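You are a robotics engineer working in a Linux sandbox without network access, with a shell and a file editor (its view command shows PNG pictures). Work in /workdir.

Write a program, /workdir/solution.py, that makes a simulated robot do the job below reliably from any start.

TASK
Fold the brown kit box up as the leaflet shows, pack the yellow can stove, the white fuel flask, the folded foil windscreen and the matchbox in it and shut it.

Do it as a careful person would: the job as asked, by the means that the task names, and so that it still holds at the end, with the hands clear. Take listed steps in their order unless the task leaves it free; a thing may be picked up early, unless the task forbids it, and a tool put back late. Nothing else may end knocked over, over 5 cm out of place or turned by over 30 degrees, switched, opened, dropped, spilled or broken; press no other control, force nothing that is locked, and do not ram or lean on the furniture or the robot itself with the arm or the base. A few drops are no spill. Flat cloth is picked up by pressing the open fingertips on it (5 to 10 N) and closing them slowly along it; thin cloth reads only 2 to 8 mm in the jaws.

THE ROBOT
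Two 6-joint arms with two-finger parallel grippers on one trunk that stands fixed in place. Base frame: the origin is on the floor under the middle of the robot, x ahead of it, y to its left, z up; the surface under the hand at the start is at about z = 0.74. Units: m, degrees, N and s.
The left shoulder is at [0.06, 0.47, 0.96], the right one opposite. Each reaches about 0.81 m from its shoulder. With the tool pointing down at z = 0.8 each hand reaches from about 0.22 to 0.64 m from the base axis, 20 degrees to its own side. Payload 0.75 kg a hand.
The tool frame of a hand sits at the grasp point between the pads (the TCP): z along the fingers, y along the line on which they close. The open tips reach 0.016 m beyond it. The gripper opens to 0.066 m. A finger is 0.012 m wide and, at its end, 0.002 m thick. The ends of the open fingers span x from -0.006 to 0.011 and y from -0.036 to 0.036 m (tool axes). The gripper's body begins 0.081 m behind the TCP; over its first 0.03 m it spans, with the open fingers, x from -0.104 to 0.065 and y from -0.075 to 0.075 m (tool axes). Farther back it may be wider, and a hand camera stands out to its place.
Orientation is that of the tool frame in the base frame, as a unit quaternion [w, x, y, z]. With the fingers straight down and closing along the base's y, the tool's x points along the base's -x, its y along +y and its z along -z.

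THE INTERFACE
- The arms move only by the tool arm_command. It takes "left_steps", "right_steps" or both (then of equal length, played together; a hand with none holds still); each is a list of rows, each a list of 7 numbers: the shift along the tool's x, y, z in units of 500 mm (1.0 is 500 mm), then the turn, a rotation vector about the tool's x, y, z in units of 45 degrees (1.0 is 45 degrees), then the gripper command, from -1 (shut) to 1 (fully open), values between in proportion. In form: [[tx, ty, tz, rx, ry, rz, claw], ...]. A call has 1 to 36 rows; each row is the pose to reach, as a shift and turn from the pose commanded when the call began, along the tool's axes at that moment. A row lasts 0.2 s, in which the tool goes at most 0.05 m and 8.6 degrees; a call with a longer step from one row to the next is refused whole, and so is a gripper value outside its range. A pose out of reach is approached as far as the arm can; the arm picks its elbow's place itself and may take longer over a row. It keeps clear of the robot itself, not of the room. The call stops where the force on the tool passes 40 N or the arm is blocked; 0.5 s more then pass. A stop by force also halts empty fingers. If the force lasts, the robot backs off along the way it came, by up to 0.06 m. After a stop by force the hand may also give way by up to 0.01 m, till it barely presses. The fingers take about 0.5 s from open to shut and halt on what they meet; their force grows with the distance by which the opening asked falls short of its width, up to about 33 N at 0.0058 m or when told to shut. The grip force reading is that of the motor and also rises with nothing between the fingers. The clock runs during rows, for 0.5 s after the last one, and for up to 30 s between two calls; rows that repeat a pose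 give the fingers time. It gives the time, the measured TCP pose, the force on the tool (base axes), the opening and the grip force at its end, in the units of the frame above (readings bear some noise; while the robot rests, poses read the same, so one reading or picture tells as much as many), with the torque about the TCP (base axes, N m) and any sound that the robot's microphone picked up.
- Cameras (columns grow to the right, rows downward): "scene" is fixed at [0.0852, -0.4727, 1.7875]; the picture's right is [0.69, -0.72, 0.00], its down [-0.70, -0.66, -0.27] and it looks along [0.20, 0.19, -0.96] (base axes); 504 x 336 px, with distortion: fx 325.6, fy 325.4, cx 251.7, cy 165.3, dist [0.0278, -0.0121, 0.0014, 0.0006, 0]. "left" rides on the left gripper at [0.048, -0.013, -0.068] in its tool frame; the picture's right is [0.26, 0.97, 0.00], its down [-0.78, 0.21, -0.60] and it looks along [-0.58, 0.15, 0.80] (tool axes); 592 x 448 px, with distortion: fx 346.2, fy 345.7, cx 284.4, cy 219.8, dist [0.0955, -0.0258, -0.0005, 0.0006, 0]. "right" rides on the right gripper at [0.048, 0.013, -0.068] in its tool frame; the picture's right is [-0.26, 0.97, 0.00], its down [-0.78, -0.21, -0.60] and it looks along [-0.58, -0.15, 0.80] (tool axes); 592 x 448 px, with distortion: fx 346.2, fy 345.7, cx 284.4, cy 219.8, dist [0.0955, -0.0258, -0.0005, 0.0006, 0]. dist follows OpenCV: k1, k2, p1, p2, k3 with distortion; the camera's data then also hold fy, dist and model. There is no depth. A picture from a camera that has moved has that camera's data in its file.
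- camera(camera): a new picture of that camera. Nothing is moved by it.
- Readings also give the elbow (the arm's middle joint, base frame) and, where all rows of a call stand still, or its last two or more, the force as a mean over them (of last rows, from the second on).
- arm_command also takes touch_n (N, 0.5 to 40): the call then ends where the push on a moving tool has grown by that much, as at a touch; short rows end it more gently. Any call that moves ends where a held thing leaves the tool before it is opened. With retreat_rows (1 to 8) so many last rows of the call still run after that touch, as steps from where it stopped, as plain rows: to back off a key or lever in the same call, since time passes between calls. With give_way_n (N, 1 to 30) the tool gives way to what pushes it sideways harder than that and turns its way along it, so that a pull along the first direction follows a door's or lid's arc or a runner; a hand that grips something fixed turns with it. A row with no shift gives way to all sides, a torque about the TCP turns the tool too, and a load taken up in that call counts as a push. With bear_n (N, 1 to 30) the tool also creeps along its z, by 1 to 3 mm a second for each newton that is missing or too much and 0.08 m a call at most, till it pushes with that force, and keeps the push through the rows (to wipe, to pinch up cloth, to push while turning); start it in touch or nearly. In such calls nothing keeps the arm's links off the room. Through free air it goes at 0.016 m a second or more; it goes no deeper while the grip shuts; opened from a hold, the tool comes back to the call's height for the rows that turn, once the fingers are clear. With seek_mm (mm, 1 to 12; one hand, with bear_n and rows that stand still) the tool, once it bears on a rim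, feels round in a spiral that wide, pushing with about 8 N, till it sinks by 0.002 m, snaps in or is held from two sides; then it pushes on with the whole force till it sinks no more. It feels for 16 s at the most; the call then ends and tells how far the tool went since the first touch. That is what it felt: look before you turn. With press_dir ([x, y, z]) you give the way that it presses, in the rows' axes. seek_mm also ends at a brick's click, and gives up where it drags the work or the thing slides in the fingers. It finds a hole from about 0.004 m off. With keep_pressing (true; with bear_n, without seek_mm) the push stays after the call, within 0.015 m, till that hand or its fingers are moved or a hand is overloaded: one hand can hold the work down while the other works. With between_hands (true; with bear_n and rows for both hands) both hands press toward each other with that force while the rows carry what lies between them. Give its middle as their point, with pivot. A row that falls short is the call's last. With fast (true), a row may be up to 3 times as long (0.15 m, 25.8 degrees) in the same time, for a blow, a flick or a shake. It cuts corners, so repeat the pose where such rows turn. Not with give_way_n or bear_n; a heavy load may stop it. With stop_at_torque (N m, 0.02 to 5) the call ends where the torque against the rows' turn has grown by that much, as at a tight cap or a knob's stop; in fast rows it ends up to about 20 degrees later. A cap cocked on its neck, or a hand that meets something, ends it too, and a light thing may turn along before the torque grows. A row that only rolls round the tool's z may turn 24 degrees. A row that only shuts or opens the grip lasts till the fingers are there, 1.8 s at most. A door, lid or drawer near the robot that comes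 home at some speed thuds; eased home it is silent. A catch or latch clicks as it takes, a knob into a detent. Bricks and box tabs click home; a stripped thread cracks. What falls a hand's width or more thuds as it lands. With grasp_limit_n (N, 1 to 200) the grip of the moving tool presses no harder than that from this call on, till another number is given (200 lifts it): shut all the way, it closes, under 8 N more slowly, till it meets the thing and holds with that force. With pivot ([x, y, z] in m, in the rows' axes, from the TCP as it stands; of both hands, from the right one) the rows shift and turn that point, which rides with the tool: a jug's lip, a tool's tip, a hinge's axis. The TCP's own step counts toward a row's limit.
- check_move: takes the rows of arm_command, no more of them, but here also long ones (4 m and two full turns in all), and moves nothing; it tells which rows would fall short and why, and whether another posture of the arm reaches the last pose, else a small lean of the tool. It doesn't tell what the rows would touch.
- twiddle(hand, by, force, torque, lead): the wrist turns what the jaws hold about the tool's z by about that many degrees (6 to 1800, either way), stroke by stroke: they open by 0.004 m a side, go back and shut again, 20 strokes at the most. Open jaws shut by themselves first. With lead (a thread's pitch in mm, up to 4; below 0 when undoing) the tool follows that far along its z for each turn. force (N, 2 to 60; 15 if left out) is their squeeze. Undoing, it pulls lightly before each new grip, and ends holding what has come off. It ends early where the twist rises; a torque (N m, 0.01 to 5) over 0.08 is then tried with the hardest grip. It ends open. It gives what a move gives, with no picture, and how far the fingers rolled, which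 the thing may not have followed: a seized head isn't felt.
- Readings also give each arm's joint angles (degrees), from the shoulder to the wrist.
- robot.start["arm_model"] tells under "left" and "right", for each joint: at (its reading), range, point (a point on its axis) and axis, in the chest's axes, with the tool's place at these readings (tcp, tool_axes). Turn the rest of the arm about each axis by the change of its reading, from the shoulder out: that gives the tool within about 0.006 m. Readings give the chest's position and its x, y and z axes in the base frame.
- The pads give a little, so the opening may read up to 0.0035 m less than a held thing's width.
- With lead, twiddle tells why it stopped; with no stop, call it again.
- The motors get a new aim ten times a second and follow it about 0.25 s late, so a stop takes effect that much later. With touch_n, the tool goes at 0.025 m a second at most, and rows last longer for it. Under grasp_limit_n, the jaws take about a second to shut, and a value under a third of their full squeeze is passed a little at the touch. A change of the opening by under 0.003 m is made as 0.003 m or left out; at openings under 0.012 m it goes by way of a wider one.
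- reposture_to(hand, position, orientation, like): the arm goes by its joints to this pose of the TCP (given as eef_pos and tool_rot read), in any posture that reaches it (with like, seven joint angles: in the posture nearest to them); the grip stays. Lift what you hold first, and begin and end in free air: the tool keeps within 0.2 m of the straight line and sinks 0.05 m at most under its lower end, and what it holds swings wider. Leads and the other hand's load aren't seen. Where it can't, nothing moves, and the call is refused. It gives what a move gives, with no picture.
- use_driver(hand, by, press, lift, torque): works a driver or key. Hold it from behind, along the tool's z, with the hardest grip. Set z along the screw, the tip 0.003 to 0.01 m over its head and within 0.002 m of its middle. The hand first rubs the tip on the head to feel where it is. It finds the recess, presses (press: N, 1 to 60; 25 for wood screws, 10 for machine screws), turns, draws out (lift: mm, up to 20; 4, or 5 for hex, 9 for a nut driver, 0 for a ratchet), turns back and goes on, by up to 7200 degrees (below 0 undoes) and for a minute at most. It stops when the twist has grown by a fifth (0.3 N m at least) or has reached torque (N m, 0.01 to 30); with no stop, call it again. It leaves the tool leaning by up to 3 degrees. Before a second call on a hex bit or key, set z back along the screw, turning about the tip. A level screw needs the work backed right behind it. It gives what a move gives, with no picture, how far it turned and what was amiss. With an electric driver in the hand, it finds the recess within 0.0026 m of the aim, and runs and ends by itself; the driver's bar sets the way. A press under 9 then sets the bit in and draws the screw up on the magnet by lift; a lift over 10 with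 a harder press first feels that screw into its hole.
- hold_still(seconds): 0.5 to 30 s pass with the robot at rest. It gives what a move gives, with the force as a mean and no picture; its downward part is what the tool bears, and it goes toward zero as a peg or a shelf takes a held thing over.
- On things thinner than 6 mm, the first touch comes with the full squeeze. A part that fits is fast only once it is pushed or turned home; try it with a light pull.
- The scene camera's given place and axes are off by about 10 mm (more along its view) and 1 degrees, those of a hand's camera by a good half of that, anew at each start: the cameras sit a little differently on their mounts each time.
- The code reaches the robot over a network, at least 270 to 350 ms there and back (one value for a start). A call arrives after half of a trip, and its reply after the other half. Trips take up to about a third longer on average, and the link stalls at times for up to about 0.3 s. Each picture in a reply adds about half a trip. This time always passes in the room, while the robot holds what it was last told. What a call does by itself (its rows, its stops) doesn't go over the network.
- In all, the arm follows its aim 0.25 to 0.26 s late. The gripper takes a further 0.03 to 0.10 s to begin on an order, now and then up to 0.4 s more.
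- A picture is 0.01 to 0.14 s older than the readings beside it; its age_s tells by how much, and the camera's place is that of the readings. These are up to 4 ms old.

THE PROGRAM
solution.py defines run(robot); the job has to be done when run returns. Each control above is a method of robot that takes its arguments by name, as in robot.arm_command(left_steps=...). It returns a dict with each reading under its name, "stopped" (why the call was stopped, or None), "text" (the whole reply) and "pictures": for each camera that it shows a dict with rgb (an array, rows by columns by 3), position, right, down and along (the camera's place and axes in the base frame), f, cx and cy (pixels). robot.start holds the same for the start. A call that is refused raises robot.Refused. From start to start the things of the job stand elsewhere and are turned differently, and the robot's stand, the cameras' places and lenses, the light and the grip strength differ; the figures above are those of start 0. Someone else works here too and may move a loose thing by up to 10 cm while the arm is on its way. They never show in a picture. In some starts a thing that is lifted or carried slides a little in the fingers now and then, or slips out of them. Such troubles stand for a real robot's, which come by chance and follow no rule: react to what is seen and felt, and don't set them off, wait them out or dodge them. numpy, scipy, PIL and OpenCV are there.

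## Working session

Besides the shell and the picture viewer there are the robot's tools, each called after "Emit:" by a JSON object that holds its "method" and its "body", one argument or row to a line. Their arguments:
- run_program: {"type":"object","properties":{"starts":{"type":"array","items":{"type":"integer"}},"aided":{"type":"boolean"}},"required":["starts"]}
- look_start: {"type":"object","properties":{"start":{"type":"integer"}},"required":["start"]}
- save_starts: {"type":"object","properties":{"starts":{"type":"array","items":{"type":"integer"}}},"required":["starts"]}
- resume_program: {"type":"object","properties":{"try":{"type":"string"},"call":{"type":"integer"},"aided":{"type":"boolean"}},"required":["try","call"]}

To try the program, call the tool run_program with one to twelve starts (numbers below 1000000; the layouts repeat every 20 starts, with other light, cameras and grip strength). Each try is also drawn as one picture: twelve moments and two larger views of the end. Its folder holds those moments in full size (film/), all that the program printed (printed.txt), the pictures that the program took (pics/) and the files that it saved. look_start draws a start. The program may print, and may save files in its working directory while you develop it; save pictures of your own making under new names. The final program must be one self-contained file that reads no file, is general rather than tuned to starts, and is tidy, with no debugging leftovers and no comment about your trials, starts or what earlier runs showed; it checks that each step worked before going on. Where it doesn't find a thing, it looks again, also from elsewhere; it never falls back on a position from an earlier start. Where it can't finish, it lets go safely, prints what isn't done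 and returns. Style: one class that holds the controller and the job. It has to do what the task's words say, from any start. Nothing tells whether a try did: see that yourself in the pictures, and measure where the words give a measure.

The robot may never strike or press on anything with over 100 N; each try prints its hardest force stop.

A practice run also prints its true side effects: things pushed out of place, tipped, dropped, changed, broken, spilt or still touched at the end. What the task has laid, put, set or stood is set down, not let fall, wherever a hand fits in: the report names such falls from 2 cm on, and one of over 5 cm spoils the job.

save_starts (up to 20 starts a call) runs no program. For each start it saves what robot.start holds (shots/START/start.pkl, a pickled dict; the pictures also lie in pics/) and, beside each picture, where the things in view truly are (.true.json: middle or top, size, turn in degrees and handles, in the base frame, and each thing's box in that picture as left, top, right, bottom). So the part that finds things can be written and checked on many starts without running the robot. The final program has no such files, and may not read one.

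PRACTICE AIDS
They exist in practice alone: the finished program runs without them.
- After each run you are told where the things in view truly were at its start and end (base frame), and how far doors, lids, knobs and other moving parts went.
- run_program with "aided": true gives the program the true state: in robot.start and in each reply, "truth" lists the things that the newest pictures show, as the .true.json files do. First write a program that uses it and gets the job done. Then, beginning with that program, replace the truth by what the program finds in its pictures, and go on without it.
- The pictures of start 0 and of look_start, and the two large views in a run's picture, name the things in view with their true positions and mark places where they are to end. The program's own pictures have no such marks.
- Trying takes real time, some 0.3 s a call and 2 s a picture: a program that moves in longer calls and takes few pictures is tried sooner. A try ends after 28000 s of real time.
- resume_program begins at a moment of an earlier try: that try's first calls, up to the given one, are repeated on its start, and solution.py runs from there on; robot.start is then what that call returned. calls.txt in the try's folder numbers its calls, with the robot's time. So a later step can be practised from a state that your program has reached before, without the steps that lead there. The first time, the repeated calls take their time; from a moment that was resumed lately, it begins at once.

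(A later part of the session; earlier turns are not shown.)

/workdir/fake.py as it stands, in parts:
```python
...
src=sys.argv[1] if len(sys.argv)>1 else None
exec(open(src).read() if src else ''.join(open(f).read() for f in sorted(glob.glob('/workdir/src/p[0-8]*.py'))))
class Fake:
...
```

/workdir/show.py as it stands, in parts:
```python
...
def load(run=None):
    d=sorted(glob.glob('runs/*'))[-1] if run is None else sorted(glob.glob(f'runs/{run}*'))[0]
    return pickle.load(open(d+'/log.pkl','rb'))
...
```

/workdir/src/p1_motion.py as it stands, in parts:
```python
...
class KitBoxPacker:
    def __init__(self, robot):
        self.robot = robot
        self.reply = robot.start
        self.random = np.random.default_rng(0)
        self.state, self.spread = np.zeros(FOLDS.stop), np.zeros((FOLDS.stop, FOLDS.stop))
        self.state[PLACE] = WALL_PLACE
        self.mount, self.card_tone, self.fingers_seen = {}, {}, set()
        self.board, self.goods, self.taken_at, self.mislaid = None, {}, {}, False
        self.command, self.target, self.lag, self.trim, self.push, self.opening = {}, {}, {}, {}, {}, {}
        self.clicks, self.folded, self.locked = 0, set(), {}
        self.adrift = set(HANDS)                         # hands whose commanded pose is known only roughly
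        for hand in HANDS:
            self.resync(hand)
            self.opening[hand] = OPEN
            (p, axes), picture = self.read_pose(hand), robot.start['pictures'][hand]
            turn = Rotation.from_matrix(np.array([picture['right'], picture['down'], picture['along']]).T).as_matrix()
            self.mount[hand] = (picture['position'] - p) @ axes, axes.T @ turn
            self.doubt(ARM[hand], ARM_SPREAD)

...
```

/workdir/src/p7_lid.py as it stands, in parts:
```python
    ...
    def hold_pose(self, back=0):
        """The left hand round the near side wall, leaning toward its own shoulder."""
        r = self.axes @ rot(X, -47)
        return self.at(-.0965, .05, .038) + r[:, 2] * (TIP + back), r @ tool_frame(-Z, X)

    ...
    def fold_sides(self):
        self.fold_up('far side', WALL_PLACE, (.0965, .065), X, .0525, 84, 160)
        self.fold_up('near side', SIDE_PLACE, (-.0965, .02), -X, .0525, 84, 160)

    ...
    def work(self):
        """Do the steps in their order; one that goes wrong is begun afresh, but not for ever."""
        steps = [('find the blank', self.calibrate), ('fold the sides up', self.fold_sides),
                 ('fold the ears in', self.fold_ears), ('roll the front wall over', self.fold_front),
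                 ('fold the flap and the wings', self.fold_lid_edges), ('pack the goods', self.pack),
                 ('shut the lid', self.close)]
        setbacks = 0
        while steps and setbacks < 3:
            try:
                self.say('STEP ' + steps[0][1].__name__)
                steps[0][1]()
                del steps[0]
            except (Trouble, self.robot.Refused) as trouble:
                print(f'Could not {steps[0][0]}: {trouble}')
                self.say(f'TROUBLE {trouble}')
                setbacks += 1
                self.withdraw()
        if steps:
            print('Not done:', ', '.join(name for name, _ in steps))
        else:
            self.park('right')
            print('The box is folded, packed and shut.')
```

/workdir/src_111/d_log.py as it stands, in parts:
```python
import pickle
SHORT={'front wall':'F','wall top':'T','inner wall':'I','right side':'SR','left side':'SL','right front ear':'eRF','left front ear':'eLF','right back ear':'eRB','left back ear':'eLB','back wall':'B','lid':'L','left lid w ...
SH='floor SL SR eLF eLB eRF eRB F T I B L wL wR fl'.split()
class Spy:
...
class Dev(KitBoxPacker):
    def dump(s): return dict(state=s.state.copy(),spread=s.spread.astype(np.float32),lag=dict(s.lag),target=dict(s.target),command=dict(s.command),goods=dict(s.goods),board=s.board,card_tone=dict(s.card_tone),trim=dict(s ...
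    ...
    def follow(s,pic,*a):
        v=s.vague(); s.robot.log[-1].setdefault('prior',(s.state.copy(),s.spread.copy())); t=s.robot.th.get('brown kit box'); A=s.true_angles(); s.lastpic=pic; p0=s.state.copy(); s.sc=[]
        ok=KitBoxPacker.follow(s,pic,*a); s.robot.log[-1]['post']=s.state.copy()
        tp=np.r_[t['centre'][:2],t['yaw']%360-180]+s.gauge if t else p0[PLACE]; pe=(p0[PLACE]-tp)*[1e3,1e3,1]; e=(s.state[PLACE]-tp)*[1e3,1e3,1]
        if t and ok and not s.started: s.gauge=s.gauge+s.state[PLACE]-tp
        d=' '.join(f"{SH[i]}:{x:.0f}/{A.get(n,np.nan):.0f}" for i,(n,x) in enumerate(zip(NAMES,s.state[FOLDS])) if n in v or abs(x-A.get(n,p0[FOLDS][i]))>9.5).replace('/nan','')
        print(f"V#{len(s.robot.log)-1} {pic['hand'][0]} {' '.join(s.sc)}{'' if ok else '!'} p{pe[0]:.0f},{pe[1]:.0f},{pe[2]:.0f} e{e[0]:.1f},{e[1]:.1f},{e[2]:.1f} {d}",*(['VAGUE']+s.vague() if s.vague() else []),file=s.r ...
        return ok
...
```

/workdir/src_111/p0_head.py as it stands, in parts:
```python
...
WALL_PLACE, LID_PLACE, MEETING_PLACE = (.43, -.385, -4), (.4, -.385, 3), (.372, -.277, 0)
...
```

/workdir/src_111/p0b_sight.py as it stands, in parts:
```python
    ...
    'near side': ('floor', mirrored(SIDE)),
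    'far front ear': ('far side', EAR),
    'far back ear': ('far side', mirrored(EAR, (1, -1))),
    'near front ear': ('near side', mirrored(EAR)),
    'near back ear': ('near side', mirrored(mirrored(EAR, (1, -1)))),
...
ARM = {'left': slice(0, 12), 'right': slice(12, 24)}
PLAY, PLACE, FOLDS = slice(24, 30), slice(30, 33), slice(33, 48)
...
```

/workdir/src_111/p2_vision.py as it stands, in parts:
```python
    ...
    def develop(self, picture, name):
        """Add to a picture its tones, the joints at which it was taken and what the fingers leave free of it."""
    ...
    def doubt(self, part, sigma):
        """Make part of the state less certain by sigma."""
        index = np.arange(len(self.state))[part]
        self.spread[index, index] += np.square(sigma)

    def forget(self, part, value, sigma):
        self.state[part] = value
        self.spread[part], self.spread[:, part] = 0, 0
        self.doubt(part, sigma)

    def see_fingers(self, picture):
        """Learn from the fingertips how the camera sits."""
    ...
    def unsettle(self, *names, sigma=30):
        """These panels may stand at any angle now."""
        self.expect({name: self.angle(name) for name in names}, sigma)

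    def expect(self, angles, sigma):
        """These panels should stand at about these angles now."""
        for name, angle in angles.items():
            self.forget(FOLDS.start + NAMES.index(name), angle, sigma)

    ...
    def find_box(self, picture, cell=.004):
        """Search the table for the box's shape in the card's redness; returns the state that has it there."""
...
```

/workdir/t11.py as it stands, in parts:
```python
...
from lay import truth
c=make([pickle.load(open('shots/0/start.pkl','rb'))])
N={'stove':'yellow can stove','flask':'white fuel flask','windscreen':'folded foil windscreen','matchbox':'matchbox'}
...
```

```bash
cd /workdir; for r in runs/09[5-7]_* runs/10[1-6]_*; do [ -f $r/out.txt ] && grep -q "swept" $r/out.txt && { echo $r $(grep -oE " (F|I):[0-9]+/[0-9]+" $r/out.txt | head -11 | tr -d '\n'); grep -E "^#[0-9]+ (over|swept|latched)" $r/out.txt | sed 's/b\[[^]]*\]//' | cut -c1-105 | head -14; }; done
```

```text
runs/095_start12
#32 over e[0 0 -2] F[-6 -6 3] w45.3/0 0 I=116   
#35 swept 30 e[-0 -1 -1] F[2 4 1] w38.4/4 -1 T=7 I=119 SR=84 SL=84   
#38 swept 60 e[2 1 6] F[-10 -9 14] w27.9/16 0 T=27 I=120 SR=86 SL=86   
#41 swept 90 e[3 1 4] F[-4 -3 8] w13.5/16 -1 TILT2 T=54 I=123 SR=88 SL=88 B=-2   
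#59 latched? e[-1 1 -4] F[1 1 -4] w30.3/0 -2    
runs/096_start6
#59 over e[-1 -1 -2] F[-8 -8 2] w45.8/0 -1 F=87 T=3 I=115 SR=84 SL=84   
#62 swept 30 e[-2 1 -1] F[4 5 -0] w37.4/1 -1 TILT2 F=89 T=5 I=126 SR=86 SL=86 B=-2   
#65 swept 60 e[2 -1 2] F[-8 -7 10] w25.9/5 0 TILT4 F=90 T=22 I=129 SR=87 SL=87 eRF=90   
#68 swept 90 e[2 -3 2] F[-7 -8 8] w15.0/17 0 TILT7 T=53 I=124   
#82 latched? e[-1 1 -5] F[0 -0 -4] w29.4/0 0 T=78   
runs/097_start12
#670 over e[-1 2 -3] F[-6 -6 2] w47.1/1 -1   
#673 swept 30 e[-2 2 -2] F[6 8 0] w36.6/6 -2 T=7 I=121 SL=84  
#676 swept 60 e[-0 1 5] F[-11 -8 14] w29.4/17 -2 T=25 I=122 SR=86 SL=86  
#679 swept 90 e[1 2 3] F[-4 -3 10] w14.1/16 -1 TILT4 F=91 T=54 SR=88 SL=88 B=-3  
#699 latched? e[-3 3 -5] F[-0 -0 -5] w29.7/0 -1 F=52 T=38 I=80 eRF=86 eLF=86  
#728 over e[1 -0 -3] F[-8 -8 2] w45.9/0 -9 T=42 I=88  
#731 swept 30 e[-2 -0 -0] F[4 4 2] w37.8/1 -9 T=41 I=92  
#734 swept 60 e[-0 1 -2] F[-6 -6 3] w23.4/1 -9 TILT5 F=89 T=53 I=109  
#737 swept 90 e[1 -1 1] F[-7 -6 7] w9.9/19 -10 TILT3 F=90 T=60 I=119  
#757 latched? e[-0 0 -3] F[2 0 -5] w30.0/0 -4 F=52 T=38 I=81 eRF=86  
#808 over e[-1 -0 -3] F[-6 -6 2] w45.6/0 -22 T=34 I=96  
#812 swept 30 e[-1 -1 1] F[-2 -0 -3] w35.4/4 -22 F=83 T=36  
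#815 swept 60 e[5 2 9] F[-8 -6 4] w23.4/0 -20 F=89 T=49 I=111  
#818 swept 90 e[8 1 11] F[-7 -7 6] w11.1/16 -16 F=90 T=60 I=120  
runs/097_start17
#543 over e[9 11 22] F[-7 -8 2] w45.3/0 6 eLF=83  
#546 swept 30 e[9 10 25] F[4 4 5] w38.4/2 6 I=105  
#549 swept 60 e[10 17 24] F[-2 -2 3] w23.9/0 6 F=30 I=102 SL=82 eRF=81 eLF=81  
#552 swept 90 e[10 12 22] F[-7 -6 2] w6.2/0 6   
#572 latched? e[6 11 20] F[1 1 -5] w29.9/0 7 F=43  
runs/097_start6
#676 over e[-0 -0 -3] F[-8 -9 2] w45.4/0 -2 F=82 I=110 SR=84 SL=84  
#679 swept 30 e[-1 1 -1] F[5 5 1] w37.4/0 -1 TILT2 F=86 T=5 I=126 SR=89 SL=89 eRF=89 B=-2  
#682 swept 60 e[2 -0 2] F[-8 -8 11] w25.3/2 0 TILT6 F=90 T=14 I=138 L=-2  
#685 swept 90 e[3 -5 3] F[-10 -10 12] w17.9/15 0 TILT8 T=39 I=129 SR=90 SL=90  
#699 latched? e[-1 1 -5] F[0 -1 -5] w29.8/0 0 T=78 I=102  
runs/101_start23 I:18/20 I:29/32 I:79/80 I:93/93 F:5/5 F:21/21 F:37/35 F:52/51 F:53/50
#711 over e[0 -1 -2] F[-4 -4 2] w47.3/0 -1 F=88 T=5 I=118 SR=84 SL=84 eRF=89  
#712 swept 30 e[-2 -1 -2] F[5 6 -0] w35.7/2 0 I=121  
#713 swept 60 e[-0 2 4] F[-6 -3 10] w24.1/5 0 TILT4 F=90 T=23 I=126 SR=86 SL=86 B=-2  
#714 swept 90 e[1 -0 3] F[-7 -6 9] w13.6/22 0 TILT6 T=46 I=125  
#729 latched? e[-1 2 -5] F[-1 0 -5] w29.9/0 0 T=78  
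runs/101_start44 I:19/20 I:30/32 I:74/74 I:92/93 F:16/15 F:27/27 F:38/37 F:53/52 F:58/57 I:93/94 F:59/57
#573 over e[-0 -1 -1] F[-9 -9 3] w45.8/0 1 I=80 SL=76  
#574 swept 30 e[1 -6 18] F[-6 -4 26] w38.0/6 1 I=83 SR=77 eLF=120  
#575 swept 60 e[0 0 0] F[-0 1 1] w41.2/2 2 F=91 I=89 SL=78 eRF=110 eLF=113   ol passed its limit at 46 N 
#576 swept 90 e[0 0 0] F[8 6 1] w27.9/0 0 I=92 SR=81 SL=80 eRF=98 eLF=110   ol passed its limit at 41 N (
#610 latched? e[-1 -3 7] F[0 1 -5] w30.0/0 0 F=57 T=2 I=94 SR=89 SL=87 eRF=87 eLF=86  
#658 over e[-0 1 -2] F[-7 -8 2] w46.1/0 -2 TILT3   
#659 swept 30 e[-3 -0 -4] F[7 7 -2] w35.1/2 -2 TILT4 I=125 SL=87  
#661 swept 60 e[1 4 0] F[-3 -1 -3] w22.1/6 -3 F=90 T=17 I=135 SL=89  
#662 swept 90 e[2 4 6] F[-9 -8 2] w16.5/18 -1 T=28 I=132  
#696 latched? e[1 7 5] F[0 0 -4] w30.6/0 -3 F=57 T=36 I=82 SR=89 eRF=87 eLF=86  
#759 over e[4 2 6] F[-10 -9 2] w46.0/0 -4 T=59  
#760 swept 30 e[1 2 3] F[8 8 -4] w36.0/0 -4   
#761 swept 60 e[3 3 6] F[-9 -7 2] w23.1/0 -4   
#762 swept 90 e[4 -0 11] F[-9 -8 8] w8.6/20 -4 TILT3 F=90 T=63 I=117  
runs/101_start67 I:19/19 I:28/30 I:73/74 I:92/93 F:8/8 F:23/22 F:45/44
#804 over e[-1 -1 -4] F[-7 -8 2] w44.9/0 0 F=90 T=4 I=117 SR=83 SL=83  
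#805 swept 30 e[-2 -0 -2] F[7 6 1] w36.2/1 0 I=120  
#806 swept 60 e[-1 -2 6] F[-10 -10 16] w28.7/16 0 T=18 SR=85 SL=85 B=-2  
#807 swept 90 e[1 -2 5] F[-9 -9 14] w18.6/14 1 TILT2 T=36 I=123 SR=86 SL=86  
#822 latched? e[-0 2 -4] F[0 1 -5] w29.6/0 0 T=78  
runs/101_start88 I:11/12 I:26/27 I:38/39 I:85/86 I:93/93 F:18/18 F:30/29 F:50/49
#578 over e[-0 -1 -2] F[-7 -8 2] w45.2/0 -1 F=88 T=5 I=118 SR=86 SL=85 eRF=89  
#579 swept 30 e[-2 -1 -3] F[6 5 -1] w35.7/1 -1 I=121  
#581 swept 60 e[2 4 1] F[-2 -2 -1] w23.8/1 -1 F=90 T=23 I=128 SR=87 SL=87  
#582 swept 90 e[2 3 7] F[-6 -5 1] w15.6/17 0 T=36  
#598 latched? e[0 6 6] F[1 1 -3] w30.3/0 -2 T=81  
runs/103_start122 I:11/18 I:23/28 I:44/46 I:87/87 I:93/93 F:17/16 F:30/28 F:15/48 F:15/48 F:15/48 F:15/48
#499 over e[-0 -1 -2] F[-5 -5 1] w48.4/0 -3 TILT3 I=118 B=-3  
#501 swept 30 e[-2 1 1] F[3 3 -6] w35.8/1 -4   
#502 swept 60 e[2 4 11] F[-9 -5 9] w24.1/3 -3 TILT2 F=90 T=12 I=128 SR=86 SL=86  
#503 swept 90 e[4 1 14] F[-10 -8 12] w18.6/17 -3 TILT2 T=25 I=127  
#520 latched? e[-0 3 6] F[1 0 -5] w30.0/0 -3 T=80  
runs/103_start136 I:3/12 I:21/28 I:36/38 I:85/87 I:92/93 F:17/16 F:27/26 F:44/35 F:37/35 F:58/51 I:91/85
#542 over e[-0 0 -3] F[-3 -4 2] w45.0/0 -1 F=92 I=96 SR=83 SL=84 eRF=110 eLF=114  
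#543 swept 30 e[-1 -1 10] F[-3 -1 16] w36.7/4 -1 I=99 SR=84 SL=86  
#544 swept 60 e[0 0 0] F[6 6 -2] w36.2/1 -1 F=85 I=110 SR=86 SL=87 eRF=89 eLF=90   ol passed its limit at
#550 latched? e[2 -0 8] F[5 4 -2] w30.2/0 -2 F=54 I=94 eRF=85 eLF=85  
#577 over e[-0 -1 -2] F[-6 -5 0] w46.5/0 -3   
#578 swept 30 e[-3 -1 -3] F[6 6 0] w37.7/1 -3 TILT2 I=121  
#580 swept 60 e[1 2 2] F[-7 -6 0] w23.8/2 -3 F=90 T=19 I=130 SR=88  
#581 swept 90 e[1 1 7] F[-8 -5 6] w15.2/17 -2 TILT2 T=35 I=128  
#598 latched? e[1 5 6] F[-0 1 -4] w30.0/0 -2 T=80  
runs/103_start149 I:1/12 I:21/26 I:29/33 I:29/33 I:77/79 I:85/93 I:92/93 F:14/13 F:26/25 F:34/34 F:52/50
#624 over e[-1 -1 -4] F[-6 -7 1] w45.9/0 -24 T=6 I=114  
#625 swept 30 e[-2 0 1] F[4 4 6] w37.0/2 -24 T=8 I=116  
#626 swept 60 e[3 0 10] F[-10 -8 20] w31.4/18 -22 T=19 I=119 SR=84 SL=84  
#627 swept 90 e[7 -2 10] F[-8 -8 17] w26.3/15 -20 T=32 SR=86 SL=86  
#661 latched? e[-1 1 -4] F[-0 -1 -5] w31.1/0 -1 F=52 T=30 I=87 eRF=85 eLF=85  
#688 over e[-1 0 -3] F[-4 -4 2] w47.4/0 -3   
#689 swept 30 e[-2 -0 -6] F[9 7 -4] w37.4/0 -3 T=44  
#690 swept 60 e[-1 1 -1] F[-6 -6 3] w22.2/0 -3 TILT4 F=89 T=51 I=108 SL=87 B=-3  
#691 swept 90 e[-0 -2 1] F[-10 -8 7] w9.2/14 -3 TILT6 F=90 T=59 I=120  
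#705 latched? e[-1 1 -4] F[1 -1 -5] w30.0/0 -3   
runs/104_start138 I:11/18 I:24/29 I:45/47 I:86/88 I:93/93 F:7/7 F:22/21 F:34/32 F:51/52
#511 over e[-1 0 -3] F[-6 -7 1] w46.4/0 -4 T=5 I=117 SR=84 eRF=89  
#512 swept 30 e[-3 0 -4] F[7 7 -2] w34.2/1 -4 TILT2 I=122  
#513 swept 60 e[-1 2 3] F[-9 -5 11] w23.9/4 -4 TILT5 F=90 T=24 I=126 SR=86 SL=86  
#514 swept 90 e[1 1 0] F[-7 -6 6] w13.4/16 -3 TILT7 T=48 I=124  
#530 latched? e[-1 1 -6] F[1 0 -4] w29.8/0 -3   
runs/104_start145 I:4/5 I:7/17 I:27/31 I:46/49 I:92/88 F:7/6 F:20/19 F:33/32 F:51/50
#564 over e[0 -0 -3] F[-7 -8 2] w48.4/0 -2 F=89 T=5 I=117 SR=84  
#565 swept 30 e[-3 -1 -3] F[7 7 -2] w35.5/1 -3 I=119 B=-2  
#566 swept 60 e[-1 0 4] F[-10 -7 13] w25.0/12 -3 TILT4 F=90 T=18 I=127 SR=86  
#567 swept 90 e[-1 -1 2] F[-6 -4 9] w13.9/17 -2 TILT7 T=46 I=124 SR=87 SL=87  
#580 latched? e[-2 2 -6] F[0 1 -4] w29.8/0 -2 T=79  
runs/105_start169 I:8/13 I:17/22 I:28/32 I:67/70 I:91/92 F:18/17 F:30/29 F:42/51 F:53/51 I:83/93 I:82/93
#495 over e[0 -1 -2] F[-8 -9 2] w45.1/0 -1 I=92 eRF=106  
#496 swept 30 e[-0 0 11] F[-0 2 15] w37.1/4 0 F=92 I=96 SR=82 SL=82 eLF=105  
#501 latched? e[-0 1 -5] F[1 0 -4] w30.4/0 0 F=54 T=2 I=93 SL=84 eRF=82 eLF=84  
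#528 over e[-0 -1 -2] F[-6 -6 0] w45.1/0 -1 I=92 SR=81 SL=82 eRF=110 eLF=114  
#529 swept 30 e[-0 -2 12] F[-1 0 17] w37.1/5 -1 F=92 I=94  
#534 latched? e[-0 -0 -4] F[-0 0 -5] w30.2/0 -1 F=54 T=2 SL=86 eRF=82 eLF=85  
#562 over e[1 -1 -2] F[-8 -7 2] w46.6/0 -1 F=90 T=3 I=100 SR=83 eRF=102 eLF=90  
#563 swept 30 e[-1 2 -1] F[6 7 2] w36.2/1 -1 T=7 I=113 eRF=90  
#564 swept 60 e[0 -1 7] F[-11 -9 17] w29.8/18 -1 T=16 I=118 SL=84  
#565 swept 90 e[2 -4 7] F[-12 -9 17] w23.5/18 -1 TILT2 T=29 I=120 SR=86 SL=86 B=-2  
#581 latched? e[-1 3 -4] F[2 1 -4] w29.8/0 -1 T=80  
runs/105_start171 I:4/12 I:20/26 I:34/37 I:84/85 I:92/93 F:11/9 F:26/25 F:42/46 F:60/49 I:90/94 F:59/48
#502 over e[4 3 6] F[-5 -5 2] w45.4/0 4 I=107  
#503 swept 30 e[2 2 16] F[-0 1 14] w37.1/3 4 TILT3 I=108 SR=84 SL=84 B=-3  
#509 latched? e[3 2 4] F[0 0 -5] w30.7/0 4 F=49 I=94 eRF=83  
#537 over e[-0 2 -1] F[-1 -1 1] w46.4/0 0 TILT11 F=86 T=4 I=128 SR=90 SL=90 eRF=89  
#538 swept 30 e[-2 -1 -5] F[8 7 -4] w36.5/0 0 TILT12 I=130  
#539 swept 60 e[-2 1 4] F[-9 -5 10] w25.0/11 -1 TILT18 F=90 T=16 I=138 eLF=90  
#540 swept 90 e[-1 0 5] F[-10 -7 13] w21.4/18 -1 TILT25 T=38 I=130  
#574 latched? e[-3 3 -5] F[2 1 -4] w30.7/0 -2 F=53 T=35 I=85 eRF=86 eLF=86  
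#597 over e[6 6 17] F[-7 -7 2] w45.8/0 -1 F=51  
#598 swept 30 e[5 5 13] F[8 8 -5] w35.8/0 -1 SR=89 SL=89  
#604 latched? e[5 3 16] F[1 2 -4] w29.8/0 -1 F=48 T=39 I=79 SR=88 SL=87 eRF=85 eLF=85  
#636 over e[-0 2 -3] F[-6 -6 1] w46.1/0 -3 TILT2 T=42 I=87 SR=88 SL=88  
#637 swept 30 e[-2 -0 -4] F[6 7 -1] w36.2/0 -4 TILT3 I=89 B=-3  
#638 swept 60 e[1 2 -1] F[-4 -4 4] w23.4/0 -4 TILT9 F=89 T=56 I=107 SR=89 SL=89  
runs/105_start179 I:16/18 I:26/30 I:40/43 I:85/86 I:93/93 F:15/16 F:30/29 F:49/48
#542 over e[-1 0 -3] F[-8 -8 2] w46.0/0 -5 TILT2 I=120 B=-2  
#543 swept 30 e[-1 -0 -3] F[6 6 -0] w35.0/2 -5 TILT3 I=125 SR=88  
#545 swept 60 e[1 3 4] F[-8 -6 4] w23.9/1 -6 F=90 T=12 I=136 SR=89 SL=89  
#546 swept 90 e[3 1 9] F[-11 -8 8] w18.2/14 -4 T=22 I=135  
#563 latched? e[1 4 3] F[0 0 -4] w30.1/0 -2 T=82  
runs/106_start193 I:0/1 I:8/12 I:22/24 I:30/34 I:74/76 I:92/92 F:19/18 F:30/29 F:47/48
#595 over e[3 1 4] F[-9 -9 2] w45.3/0 -4 TILT2 B=-2  
#596 swept 30 e[0 1 1] F[8 8 -6] w36.5/0 -5 TILT2 I=118  
#597 swept 60 e[2 1 10] F[-10 -8 13] w26.4/14 -4 TILT3 T=13 I=123 SL=85 B=-3  
#598 swept 90 e[4 -1 10] F[-10 -8 10] w20.8/13 -4 TILT4 T=26 I=125 SR=86 SL=86  
#614 latched? e[0 3 3] F[0 -0 -5] w30.0/0 -5 T=82  
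runs/106_start194 I:9/11 I:18/20 I:28/31 I:81/81 I:93/93 F:15/16 F:30/30 F:50/49
#549 over e[1 1 -1] F[-5 -6 2] w46.1/0 -2 TILT2 I=118 B=-3  
#550 swept 30 e[-0 1 -1] F[8 7 -1] w36.4/1 -2 TILT3 I=120  
#551 swept 60 e[2 1 6] F[-13 -9 13] w28.8/14 -1 TILT2 T=17 I=123 SR=85  
#552 swept 90 e[3 -1 5] F[-8 -8 9] w19.8/15 -1 TILT3 T=34 I=125 SR=87 SL=87  
#565 latched? e[-1 3 -3] F[0 1 -5] w29.9/0 -2 T=81  
```

```bash
cd /workdir; cat > off.py <<'EOF'
import sys,glob,json,pickle
exec(''.join(open(f).read() for f in sorted(glob.glob('/workdir/src/p[0-8]*.py'))))
np.set_printoptions(precision=1,suppress=True,linewidth=200)
SH='floor SL SR eLF eLB eRF eRB F T I B L wL wR fl'.split()
def raw(run,n,cam='*'):
    f=glob.glob(f'runs/{run}/pics/{n:03d}_{cam}.png')[0]; p=json.load(open(f[:-3]+'json')); p['rgb']=cv2.imread(f)[...,::-1].copy()
    for k in ('position','right','down','along'): p[k]=np.array(p[k])
    return p,f.split('_')[-1][:-4]
class C(KitBoxPacker):
    say=sayg=tips=pic=lambda *a:None
    def read_joints(s,h): return np.array([0,0,90,0,80,0.])
    def get(s,n): return s.develop(*raw(s.run,n))
def make(run,scene,nums):
    class R: start=pickle.load(open('shots/0/start.pkl','rb'))
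    c=C(R); c.run=run
    c.forget(PLACE,c.find_box(c.get(scene))[PLACE],[.025,.025,2.5])
    for n in nums:
        p=c.get(n)
        if p['hand'] not in c.fingers_seen: c.see_fingers(p)
        ok=c.follow(p); print(n,ok,'%.2f'%np.nanmean(c.support),end='; ')
    print(c.state[ARM['right']]*np.r_[[1]*6,[1e3]*3,[1]*3]); return c
def show(c): return ' '.join(f'{a}:{b:.0f}' for a,b in zip(SH[1:],c.state[FOLDS][1:]))+str(c.state[PLACE]*[1e3,1e3,1])
def draw(c,pic,label=''):
    edges,state,sup=c.edges,c.trial,c.support
    im=(255*(pic['rgb']/255.)**.6).astype(np.uint8).copy()
    for (u,v),s,k in zip(edges[0](state),sup,edges[2]):
        if s==s: cv2.circle(im,(int(u*16+.5),int(v*16+.5)),12,((0,255,0),(0,255,255),(0,90,255))[k] if s>.5 else (255,0,0),-1,cv2.LINE_AA,4)
    im=im[::-1,::-1,::-1].copy(); cv2.putText(im,label,(5,22),0,.7,(0,255,255),2); return im
LOCK={'far side': 89, 'near side': 89, 'far front ear': 89.5, 'near front ear': 89.5,'front wall': 89.5, 'wall top': 83, 'inner wall': 96}
EOF
cat > t50.py <<'EOF'
exec(open('off.py').read())
c=make('112_start201',6,[8,11,13,16,19,23,26,28,31]); pickle.dump((c.state,c.spread,c.card_tone),open('cal201.pkl','wb'))
c.expect({'far back ear':84,'near back ear':84,'far wing':94,'near wing':94,'flap':94},6); c.forget(PLACE,MEETING_PLACE,[.01,.01,2]); ims=[]
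for n,e,s in ((1450,{},1),(1459,{},1),(1472,{'back wall':36,'lid':10,'flap':71},8),(1485,{'back wall':42,'lid':36},12),(1492,{},1),(1502,{'flap':70},12),(1517,{'back wall':42,'lid':40,'flap':40},12),(1536,{'flap':40},15)):
    c.expect(LOCK,.7); c.expect(e,s); c.unsettle('far wing','near wing',sigma=5); c.doubt(PLACE,[.01,.015,2.5]); p=c.get(n); ok=c.follow(p); print(n,ok,'%.2f'%np.nanmean(c.support),show(c)); ims.append(draw(c,p,str(n)))
cv2.imwrite('v/a.png',np.vstack([np.hstack([ims[1],ims[2]]),np.hstack([ims[5],ims[7]])]))
EOF
time python3 t50.py
```

```text
8 True 0.87; 11 True 0.86; 13 True 0.82; 16 True 0.91; 19 True 0.83; 23 True 0.88; 26 True 0.91; 28 True 0.85; 31 True 0.88; [-0.1 -0.   0.2  1.5 -0.9 -2.7  2.6 -2.  -3.2 -0.3 -0.3 -0.2]
1450 True 0.86 SL:90 SR:89 eLF:90 eLB:77 eRF:90 eRB:83 F:89 T:83 I:96 B:0 L:0 wL:94 wR:93 fl:93[ 372.8 -284.8    0.6]
1459 True 0.88 SL:89 SR:89 eLF:90 eLB:76 eRF:90 eRB:82 F:90 T:83 I:96 B:0 L:0 wL:90 wR:95 fl:91[ 372.5 -284.6    0.5]
1472 True 0.85 SL:89 SR:90 eLF:90 eLB:76 eRF:90 eRB:83 F:89 T:83 I:96 B:29 L:26 wL:89 wR:94 fl:70[ 375.3 -284.1    0.3]
1485 True 0.86 SL:89 SR:90 eLF:90 eLB:77 eRF:89 eRB:83 F:90 T:83 I:96 B:46 L:55 wL:88 wR:94 fl:72[ 376.6 -304.7    0.9]
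1492 True 0.80 SL:89 SR:89 eLF:90 eLB:77 eRF:90 eRB:83 F:90 T:83 I:96 B:46 L:55 wL:99 wR:90 fl:72[ 374.8 -286.3    1.1]
1502 True 0.80 SL:89 SR:89 eLF:90 eLB:77 eRF:90 eRB:83 F:90 T:83 I:96 B:45 L:55 wL:97 wR:96 fl:33[ 376.1 -286.7    0.6]
1517 True 0.84 SL:89 SR:89 eLF:90 eLB:77 eRF:90 eRB:83 F:90 T:83 I:96 B:50 L:56 wL:91 wR:92 fl:35[ 381.6 -308.3    2.1]
1536 True 0.80 SL:89 SR:89 eLF:90 eLB:77 eRF:89 eRB:83 F:89 T:83 I:96 B:49 L:57 wL:90 wR:96 fl:12[ 374.9 -286.4    1.3]
real	0m15.994s
user	0m25.179s
sys	0m0.159s
```

View /workdir/v/a.png

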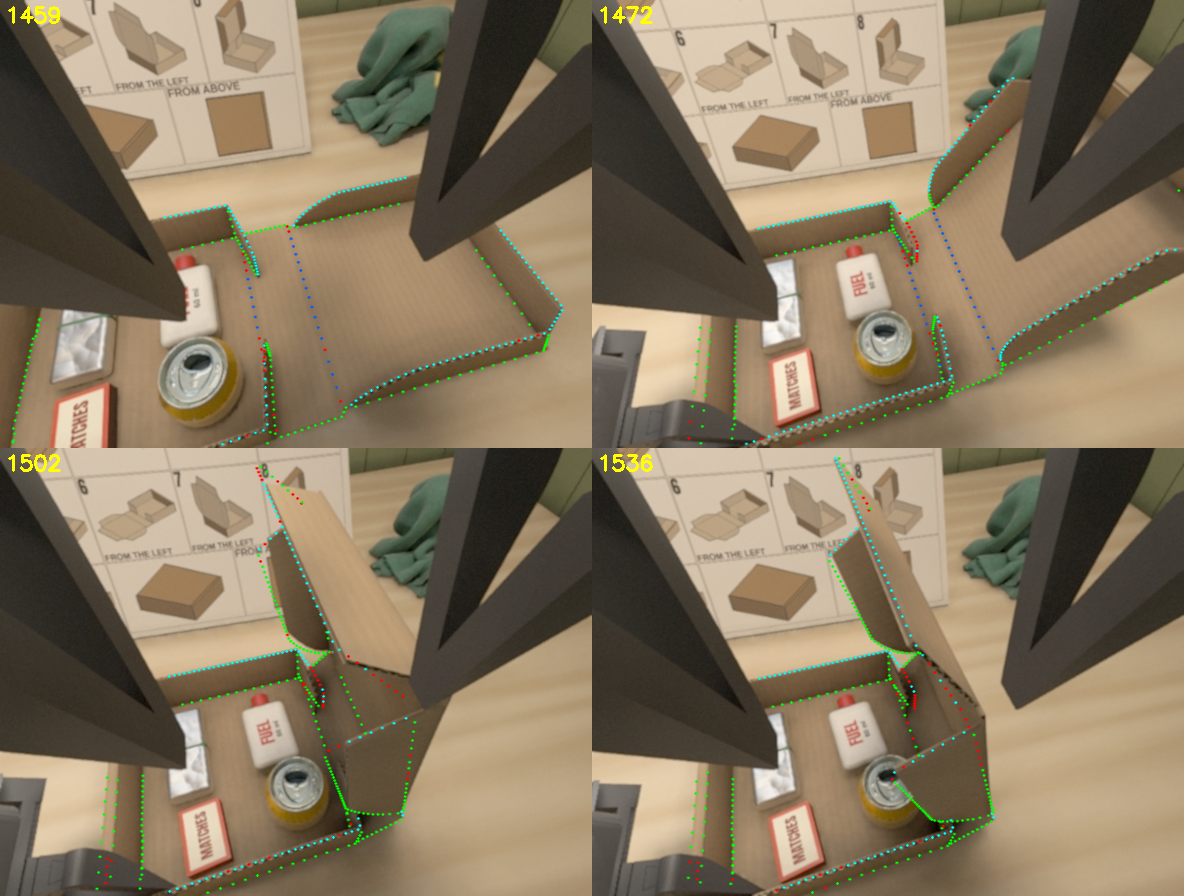

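```bash
cd /workdir; cat > t51.py <<'EOF'
exec(open('off.py').read())
run=sys.argv[1]
F=sorted((int(f.split('/')[-1].split('_')[0]),f.split('_')[-1][:-4]) for f in glob.glob(f'runs/{run}/pics/*.png'))[3:]
L=[l.split() for l in open(f'runs/{run}/calls.txt')]; L=[l for l in L if l and l[0].isdigit()]; T={int(l[0]):(float(l[1]),l[3]) for l in L}
cams=[n for n in T if T[n][1]=='camera']; assert len(cams)==len(F)
h=[n for n in T if n>900 and T[n][1]=='hold_still' and 10.3<T[n][0]-T[n-1][0]<11.5][0]; i=[k for k,n in enumerate(cams) if n>h][0]
c=make(run,F[0][0],[n for n,k in F[1:10] if k=='right'])
c.expect({'far back ear':84,'near back ear':84,'far wing':94,'near wing':94,'flap':94},6); c.forget(PLACE,MEETING_PLACE,[.01,.01,2]); ims=[]
steps=[(i-2,{},1),(i-1,{},1),(i,{'back wall':36,'lid':10,'flap':71},8)]
if run[-3:] in('200','201'): steps+=[(i+1,{'back wall':42,'lid':36,'flap':60},12)]
if run[-3:]=='201': steps+=[(i+2,{},1),(i+3,{'back wall':46,'lid':46,'flap':65},7)]
for k,e,s in steps:
    n=F[k][0]; c.expect(LOCK,.7); c.expect(e,s); c.unsettle('far wing','near wing','far back ear','near back ear',sigma=5); c.doubt(PLACE,[.01,.015,2.5]); p=c.get(n); ok=c.follow(p); print(run,n,ok,'%.2f'%np.nanmean(c.support),show(c)[19:]); ims.append(draw(c,p,run+' '+str(n)))
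cv2.imwrite(f'v/{run}.png',np.hstack([ims[2],ims[-1]]))
print(' '.join(f"{T[n][0]-T[n-1][0]:.1f}{'' if T[n][1]=='arm_command' else T[n][1][0]}" for n in range(cams[i-1],cams[i+1]+1)))
EOF
for r in 111_start200 111_start212 111_start215 112_start220 112_start201; do (OMP_NUM_THREADS=1 OPENBLAS_NUM_THREADS=1 python3 t51.py $r > v/$r.txt 2>&1 &) ; done; sleep 1; while pgrep -f t51.py >/dev/null; do sleep 1; done; cat v/11[12]_start*.txt; python3 -c "
import cv2,numpy as np
cv2.imwrite('v/a.png',np.vstack([cv2.imread(f'v/{r}.png') for r in ('111_start200','112_start201')]))"
```

```text
8 True 0.90; 11 True 0.89; 13 True 0.90; 16 True 0.90; 18 True 0.86; 22 True 0.88; 25 True 0.89; 27 True 0.90; 30 True 0.84; [ 0.1 -0.1  0.2  4.4 -0.5 -2.8 -4.6  3.1 -2.6 -0.3 -0.2  0. ]
111_start200 1170 True 0.85 eLB:81 eRF:90 eRB:80 F:89 T:83 I:96 B:0 L:0 wL:92 wR:95 fl:94[ 369.7 -275.9    0.8]
111_start200 1180 True 0.89 eLB:83 eRF:90 eRB:79 F:90 T:83 I:96 B:0 L:0 wL:89 wR:95 fl:91[ 370.9 -275.1    0.5]
111_start200 1192 True 0.90 eLB:85 eRF:90 eRB:85 F:90 T:83 I:96 B:33 L:18 wL:87 wR:95 fl:71[ 373.5 -274.5    1.2]
111_start200 1209 True 0.90 eLB:86 eRF:90 eRB:87 F:89 T:83 I:96 B:51 L:48 wL:85 wR:95 fl:68[ 373.7 -287.8    0.8]
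0.4c 2.8 1.8 3.2 5.1 4.6 4.7 10.8h 6.7 1.7 1.9 2.1 0.3c 3.5 3.3 7.1 4.8 3.3 3.6 2.9 2.0 4.2 1.1r 8.2 8.0 2.5 3.4 1.1r 0.3c
8 True 0.89; 11 True 0.85; 13 True 0.83; 16 True 0.90; 19 True 0.84; 23 True 0.91; 25 True 0.94; 28 True 0.85; 31 True 0.83; [ 0.1 -0.1  0.3  0.9 -0.2 -0.8  6.1 -2.8 -9.8 -0.5 -0.4 -0.4]
111_start212 1170 True 0.89 eLB:85 eRF:90 eRB:81 F:89 T:83 I:96 B:0 L:0 wL:94 wR:95 fl:95[ 372.5 -279.9    0.4]
111_start212 1180 True 0.89 eLB:84 eRF:90 eRB:80 F:90 T:83 I:96 B:0 L:0 wL:92 wR:95 fl:96[ 374.2 -281.3    0.1]
111_start212 1192 True 0.88 eLB:87 eRF:90 eRB:85 F:89 T:83 I:96 B:35 L:13 wL:91 wR:95 fl:70[ 377.1 -279.2    1. ]
0.4c 2.7 1.9 3.1 5.1 4.7 4.7 10.9h 6.8 2.0 1.9 2.1 0.4c 3.5 3.5 7.5 4.9 3.4 3.7 2.9 4.3 3.1 2.8 15.9h 5.1 1.6 0.4c
8 True 0.89; 11 True 0.91; 13 True 0.86; 16 True 0.90; 18 True 0.85; 22 True 0.84; 25 True 0.91; 27 True 0.87; 30 True 0.85; [ 0.1  0.5 -0.6 -1.6 -1.9 -1.1 -6.  -2.7  1.1  0.2  0.3  0.4]
111_start215 1114 True 0.86 eLB:78 eRF:90 eRB:82 F:89 T:83 I:96 B:0 L:0 wL:94 wR:93 fl:94[ 377.8 -284.5   -1.5]
111_start215 1123 True 0.90 eLB:79 eRF:90 eRB:82 F:89 T:83 I:96 B:0 L:0 wL:93 wR:94 fl:96[ 381.4 -284.1   -1.6]
111_start215 1136 True 0.89 eLB:84 eRF:90 eRB:85 F:89 T:83 I:96 B:32 L:16 wL:92 wR:93 fl:71[ 384.3 -283.3   -1.2]
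0.3c 2.6 1.9 3.0 5.1 4.7 4.6 10.8h 6.6 1.7 1.9 2.0 0.4c 3.4 3.4 7.5 4.8 3.3 3.6 2.9 4.3 3.0 2.9 15.8h 5.0 1.7 0.4c
8 True 0.87; 11 True 0.86; 13 True 0.82; 16 True 0.91; 19 True 0.83; 23 True 0.88; 26 True 0.91; 28 True 0.85; 31 True 0.88; [-0.1 -0.   0.2  1.5 -0.9 -2.7  2.6 -2.  -3.2 -0.3 -0.3 -0.2]
112_start201 1450 True 0.86 eLB:77 eRF:90 eRB:83 F:89 T:83 I:96 B:0 L:0 wL:94 wR:93 fl:93[ 372.8 -284.8    0.6]
112_start201 1459 True 0.88 eLB:76 eRF:90 eRB:82 F:90 T:83 I:96 B:0 L:0 wL:90 wR:95 fl:90[ 372.6 -284.3    0.5]
112_start201 1472 True 0.89 eLB:84 eRF:90 eRB:84 F:89 T:83 I:96 B:29 L:26 wL:89 wR:94 fl:70[ 375.1 -284.2    0.3]
112_start201 1485 True 0.89 eLB:86 eRF:89 eRB:84 F:90 T:83 I:96 B:45 L:56 wL:87 wR:95 fl:51[ 376.4 -304.8    0.9]
112_start201 1492 True 0.82 eLB:86 eRF:90 eRB:82 F:89 T:83 I:96 B:44 L:57 wL:97 wR:93 fl:51[ 374.4 -287.1    1.3]
112_start201 1502 True 0.86 eLB:86 eRF:90 eRB:86 F:90 T:83 I:96 B:51 L:45 wL:88 wR:95 fl:60[ 375.3 -285.9    0.4]
0.4c 2.8 1.9 3.3 5.1 4.8 4.7 10.8h 6.7 1.7 1.9 2.4 0.4c 3.5 3.2 7.0 4.8 3.9 3.7 2.9 4.4 8.1 8.1 2.4 3.4 0.4c
8 True 0.90; 11 True 0.93; 13 True 0.87; 16 True 0.88; 18 True 0.84; 22 True 0.88; 25 True 0.89; 27 True 0.88; 30 True 0.87; [-0.1 -0.2  0.2  4.5 -0.6 -3.3 -5.1 -0.7  1.3  0.2 -0.4  0.4]
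112_start220 1247 True 0.88 eLB:78 eRF:90 eRB:81 F:89 T:83 I:96 B:0 L:0 wL:91 wR:95 fl:94[ 369.5 -277.1    0.5]
112_start220 1258 True 0.88 eLB:79 eRF:90 eRB:80 F:90 T:83 I:96 B:0 L:0 wL:85 wR:96 fl:94[ 367.9 -278.     0.1]
112_start220 1270 True 0.89 eLB:84 eRF:90 eRB:85 F:89 T:83 I:96 B:34 L:14 wL:83 wR:96 fl:71[ 369.2 -277.3    0. ]
0.3c 3.2 2.0 3.9 5.1 4.7 4.7 10.8h 6.7 1.8 1.9 2.1 0.4c 3.6 3.5 7.5 4.9 3.5 4.0 3.5 1.1 4.3 1.2r 3.2 2.9 1.4 15.8h 5.1 1.8 1.2r 0.3c
```

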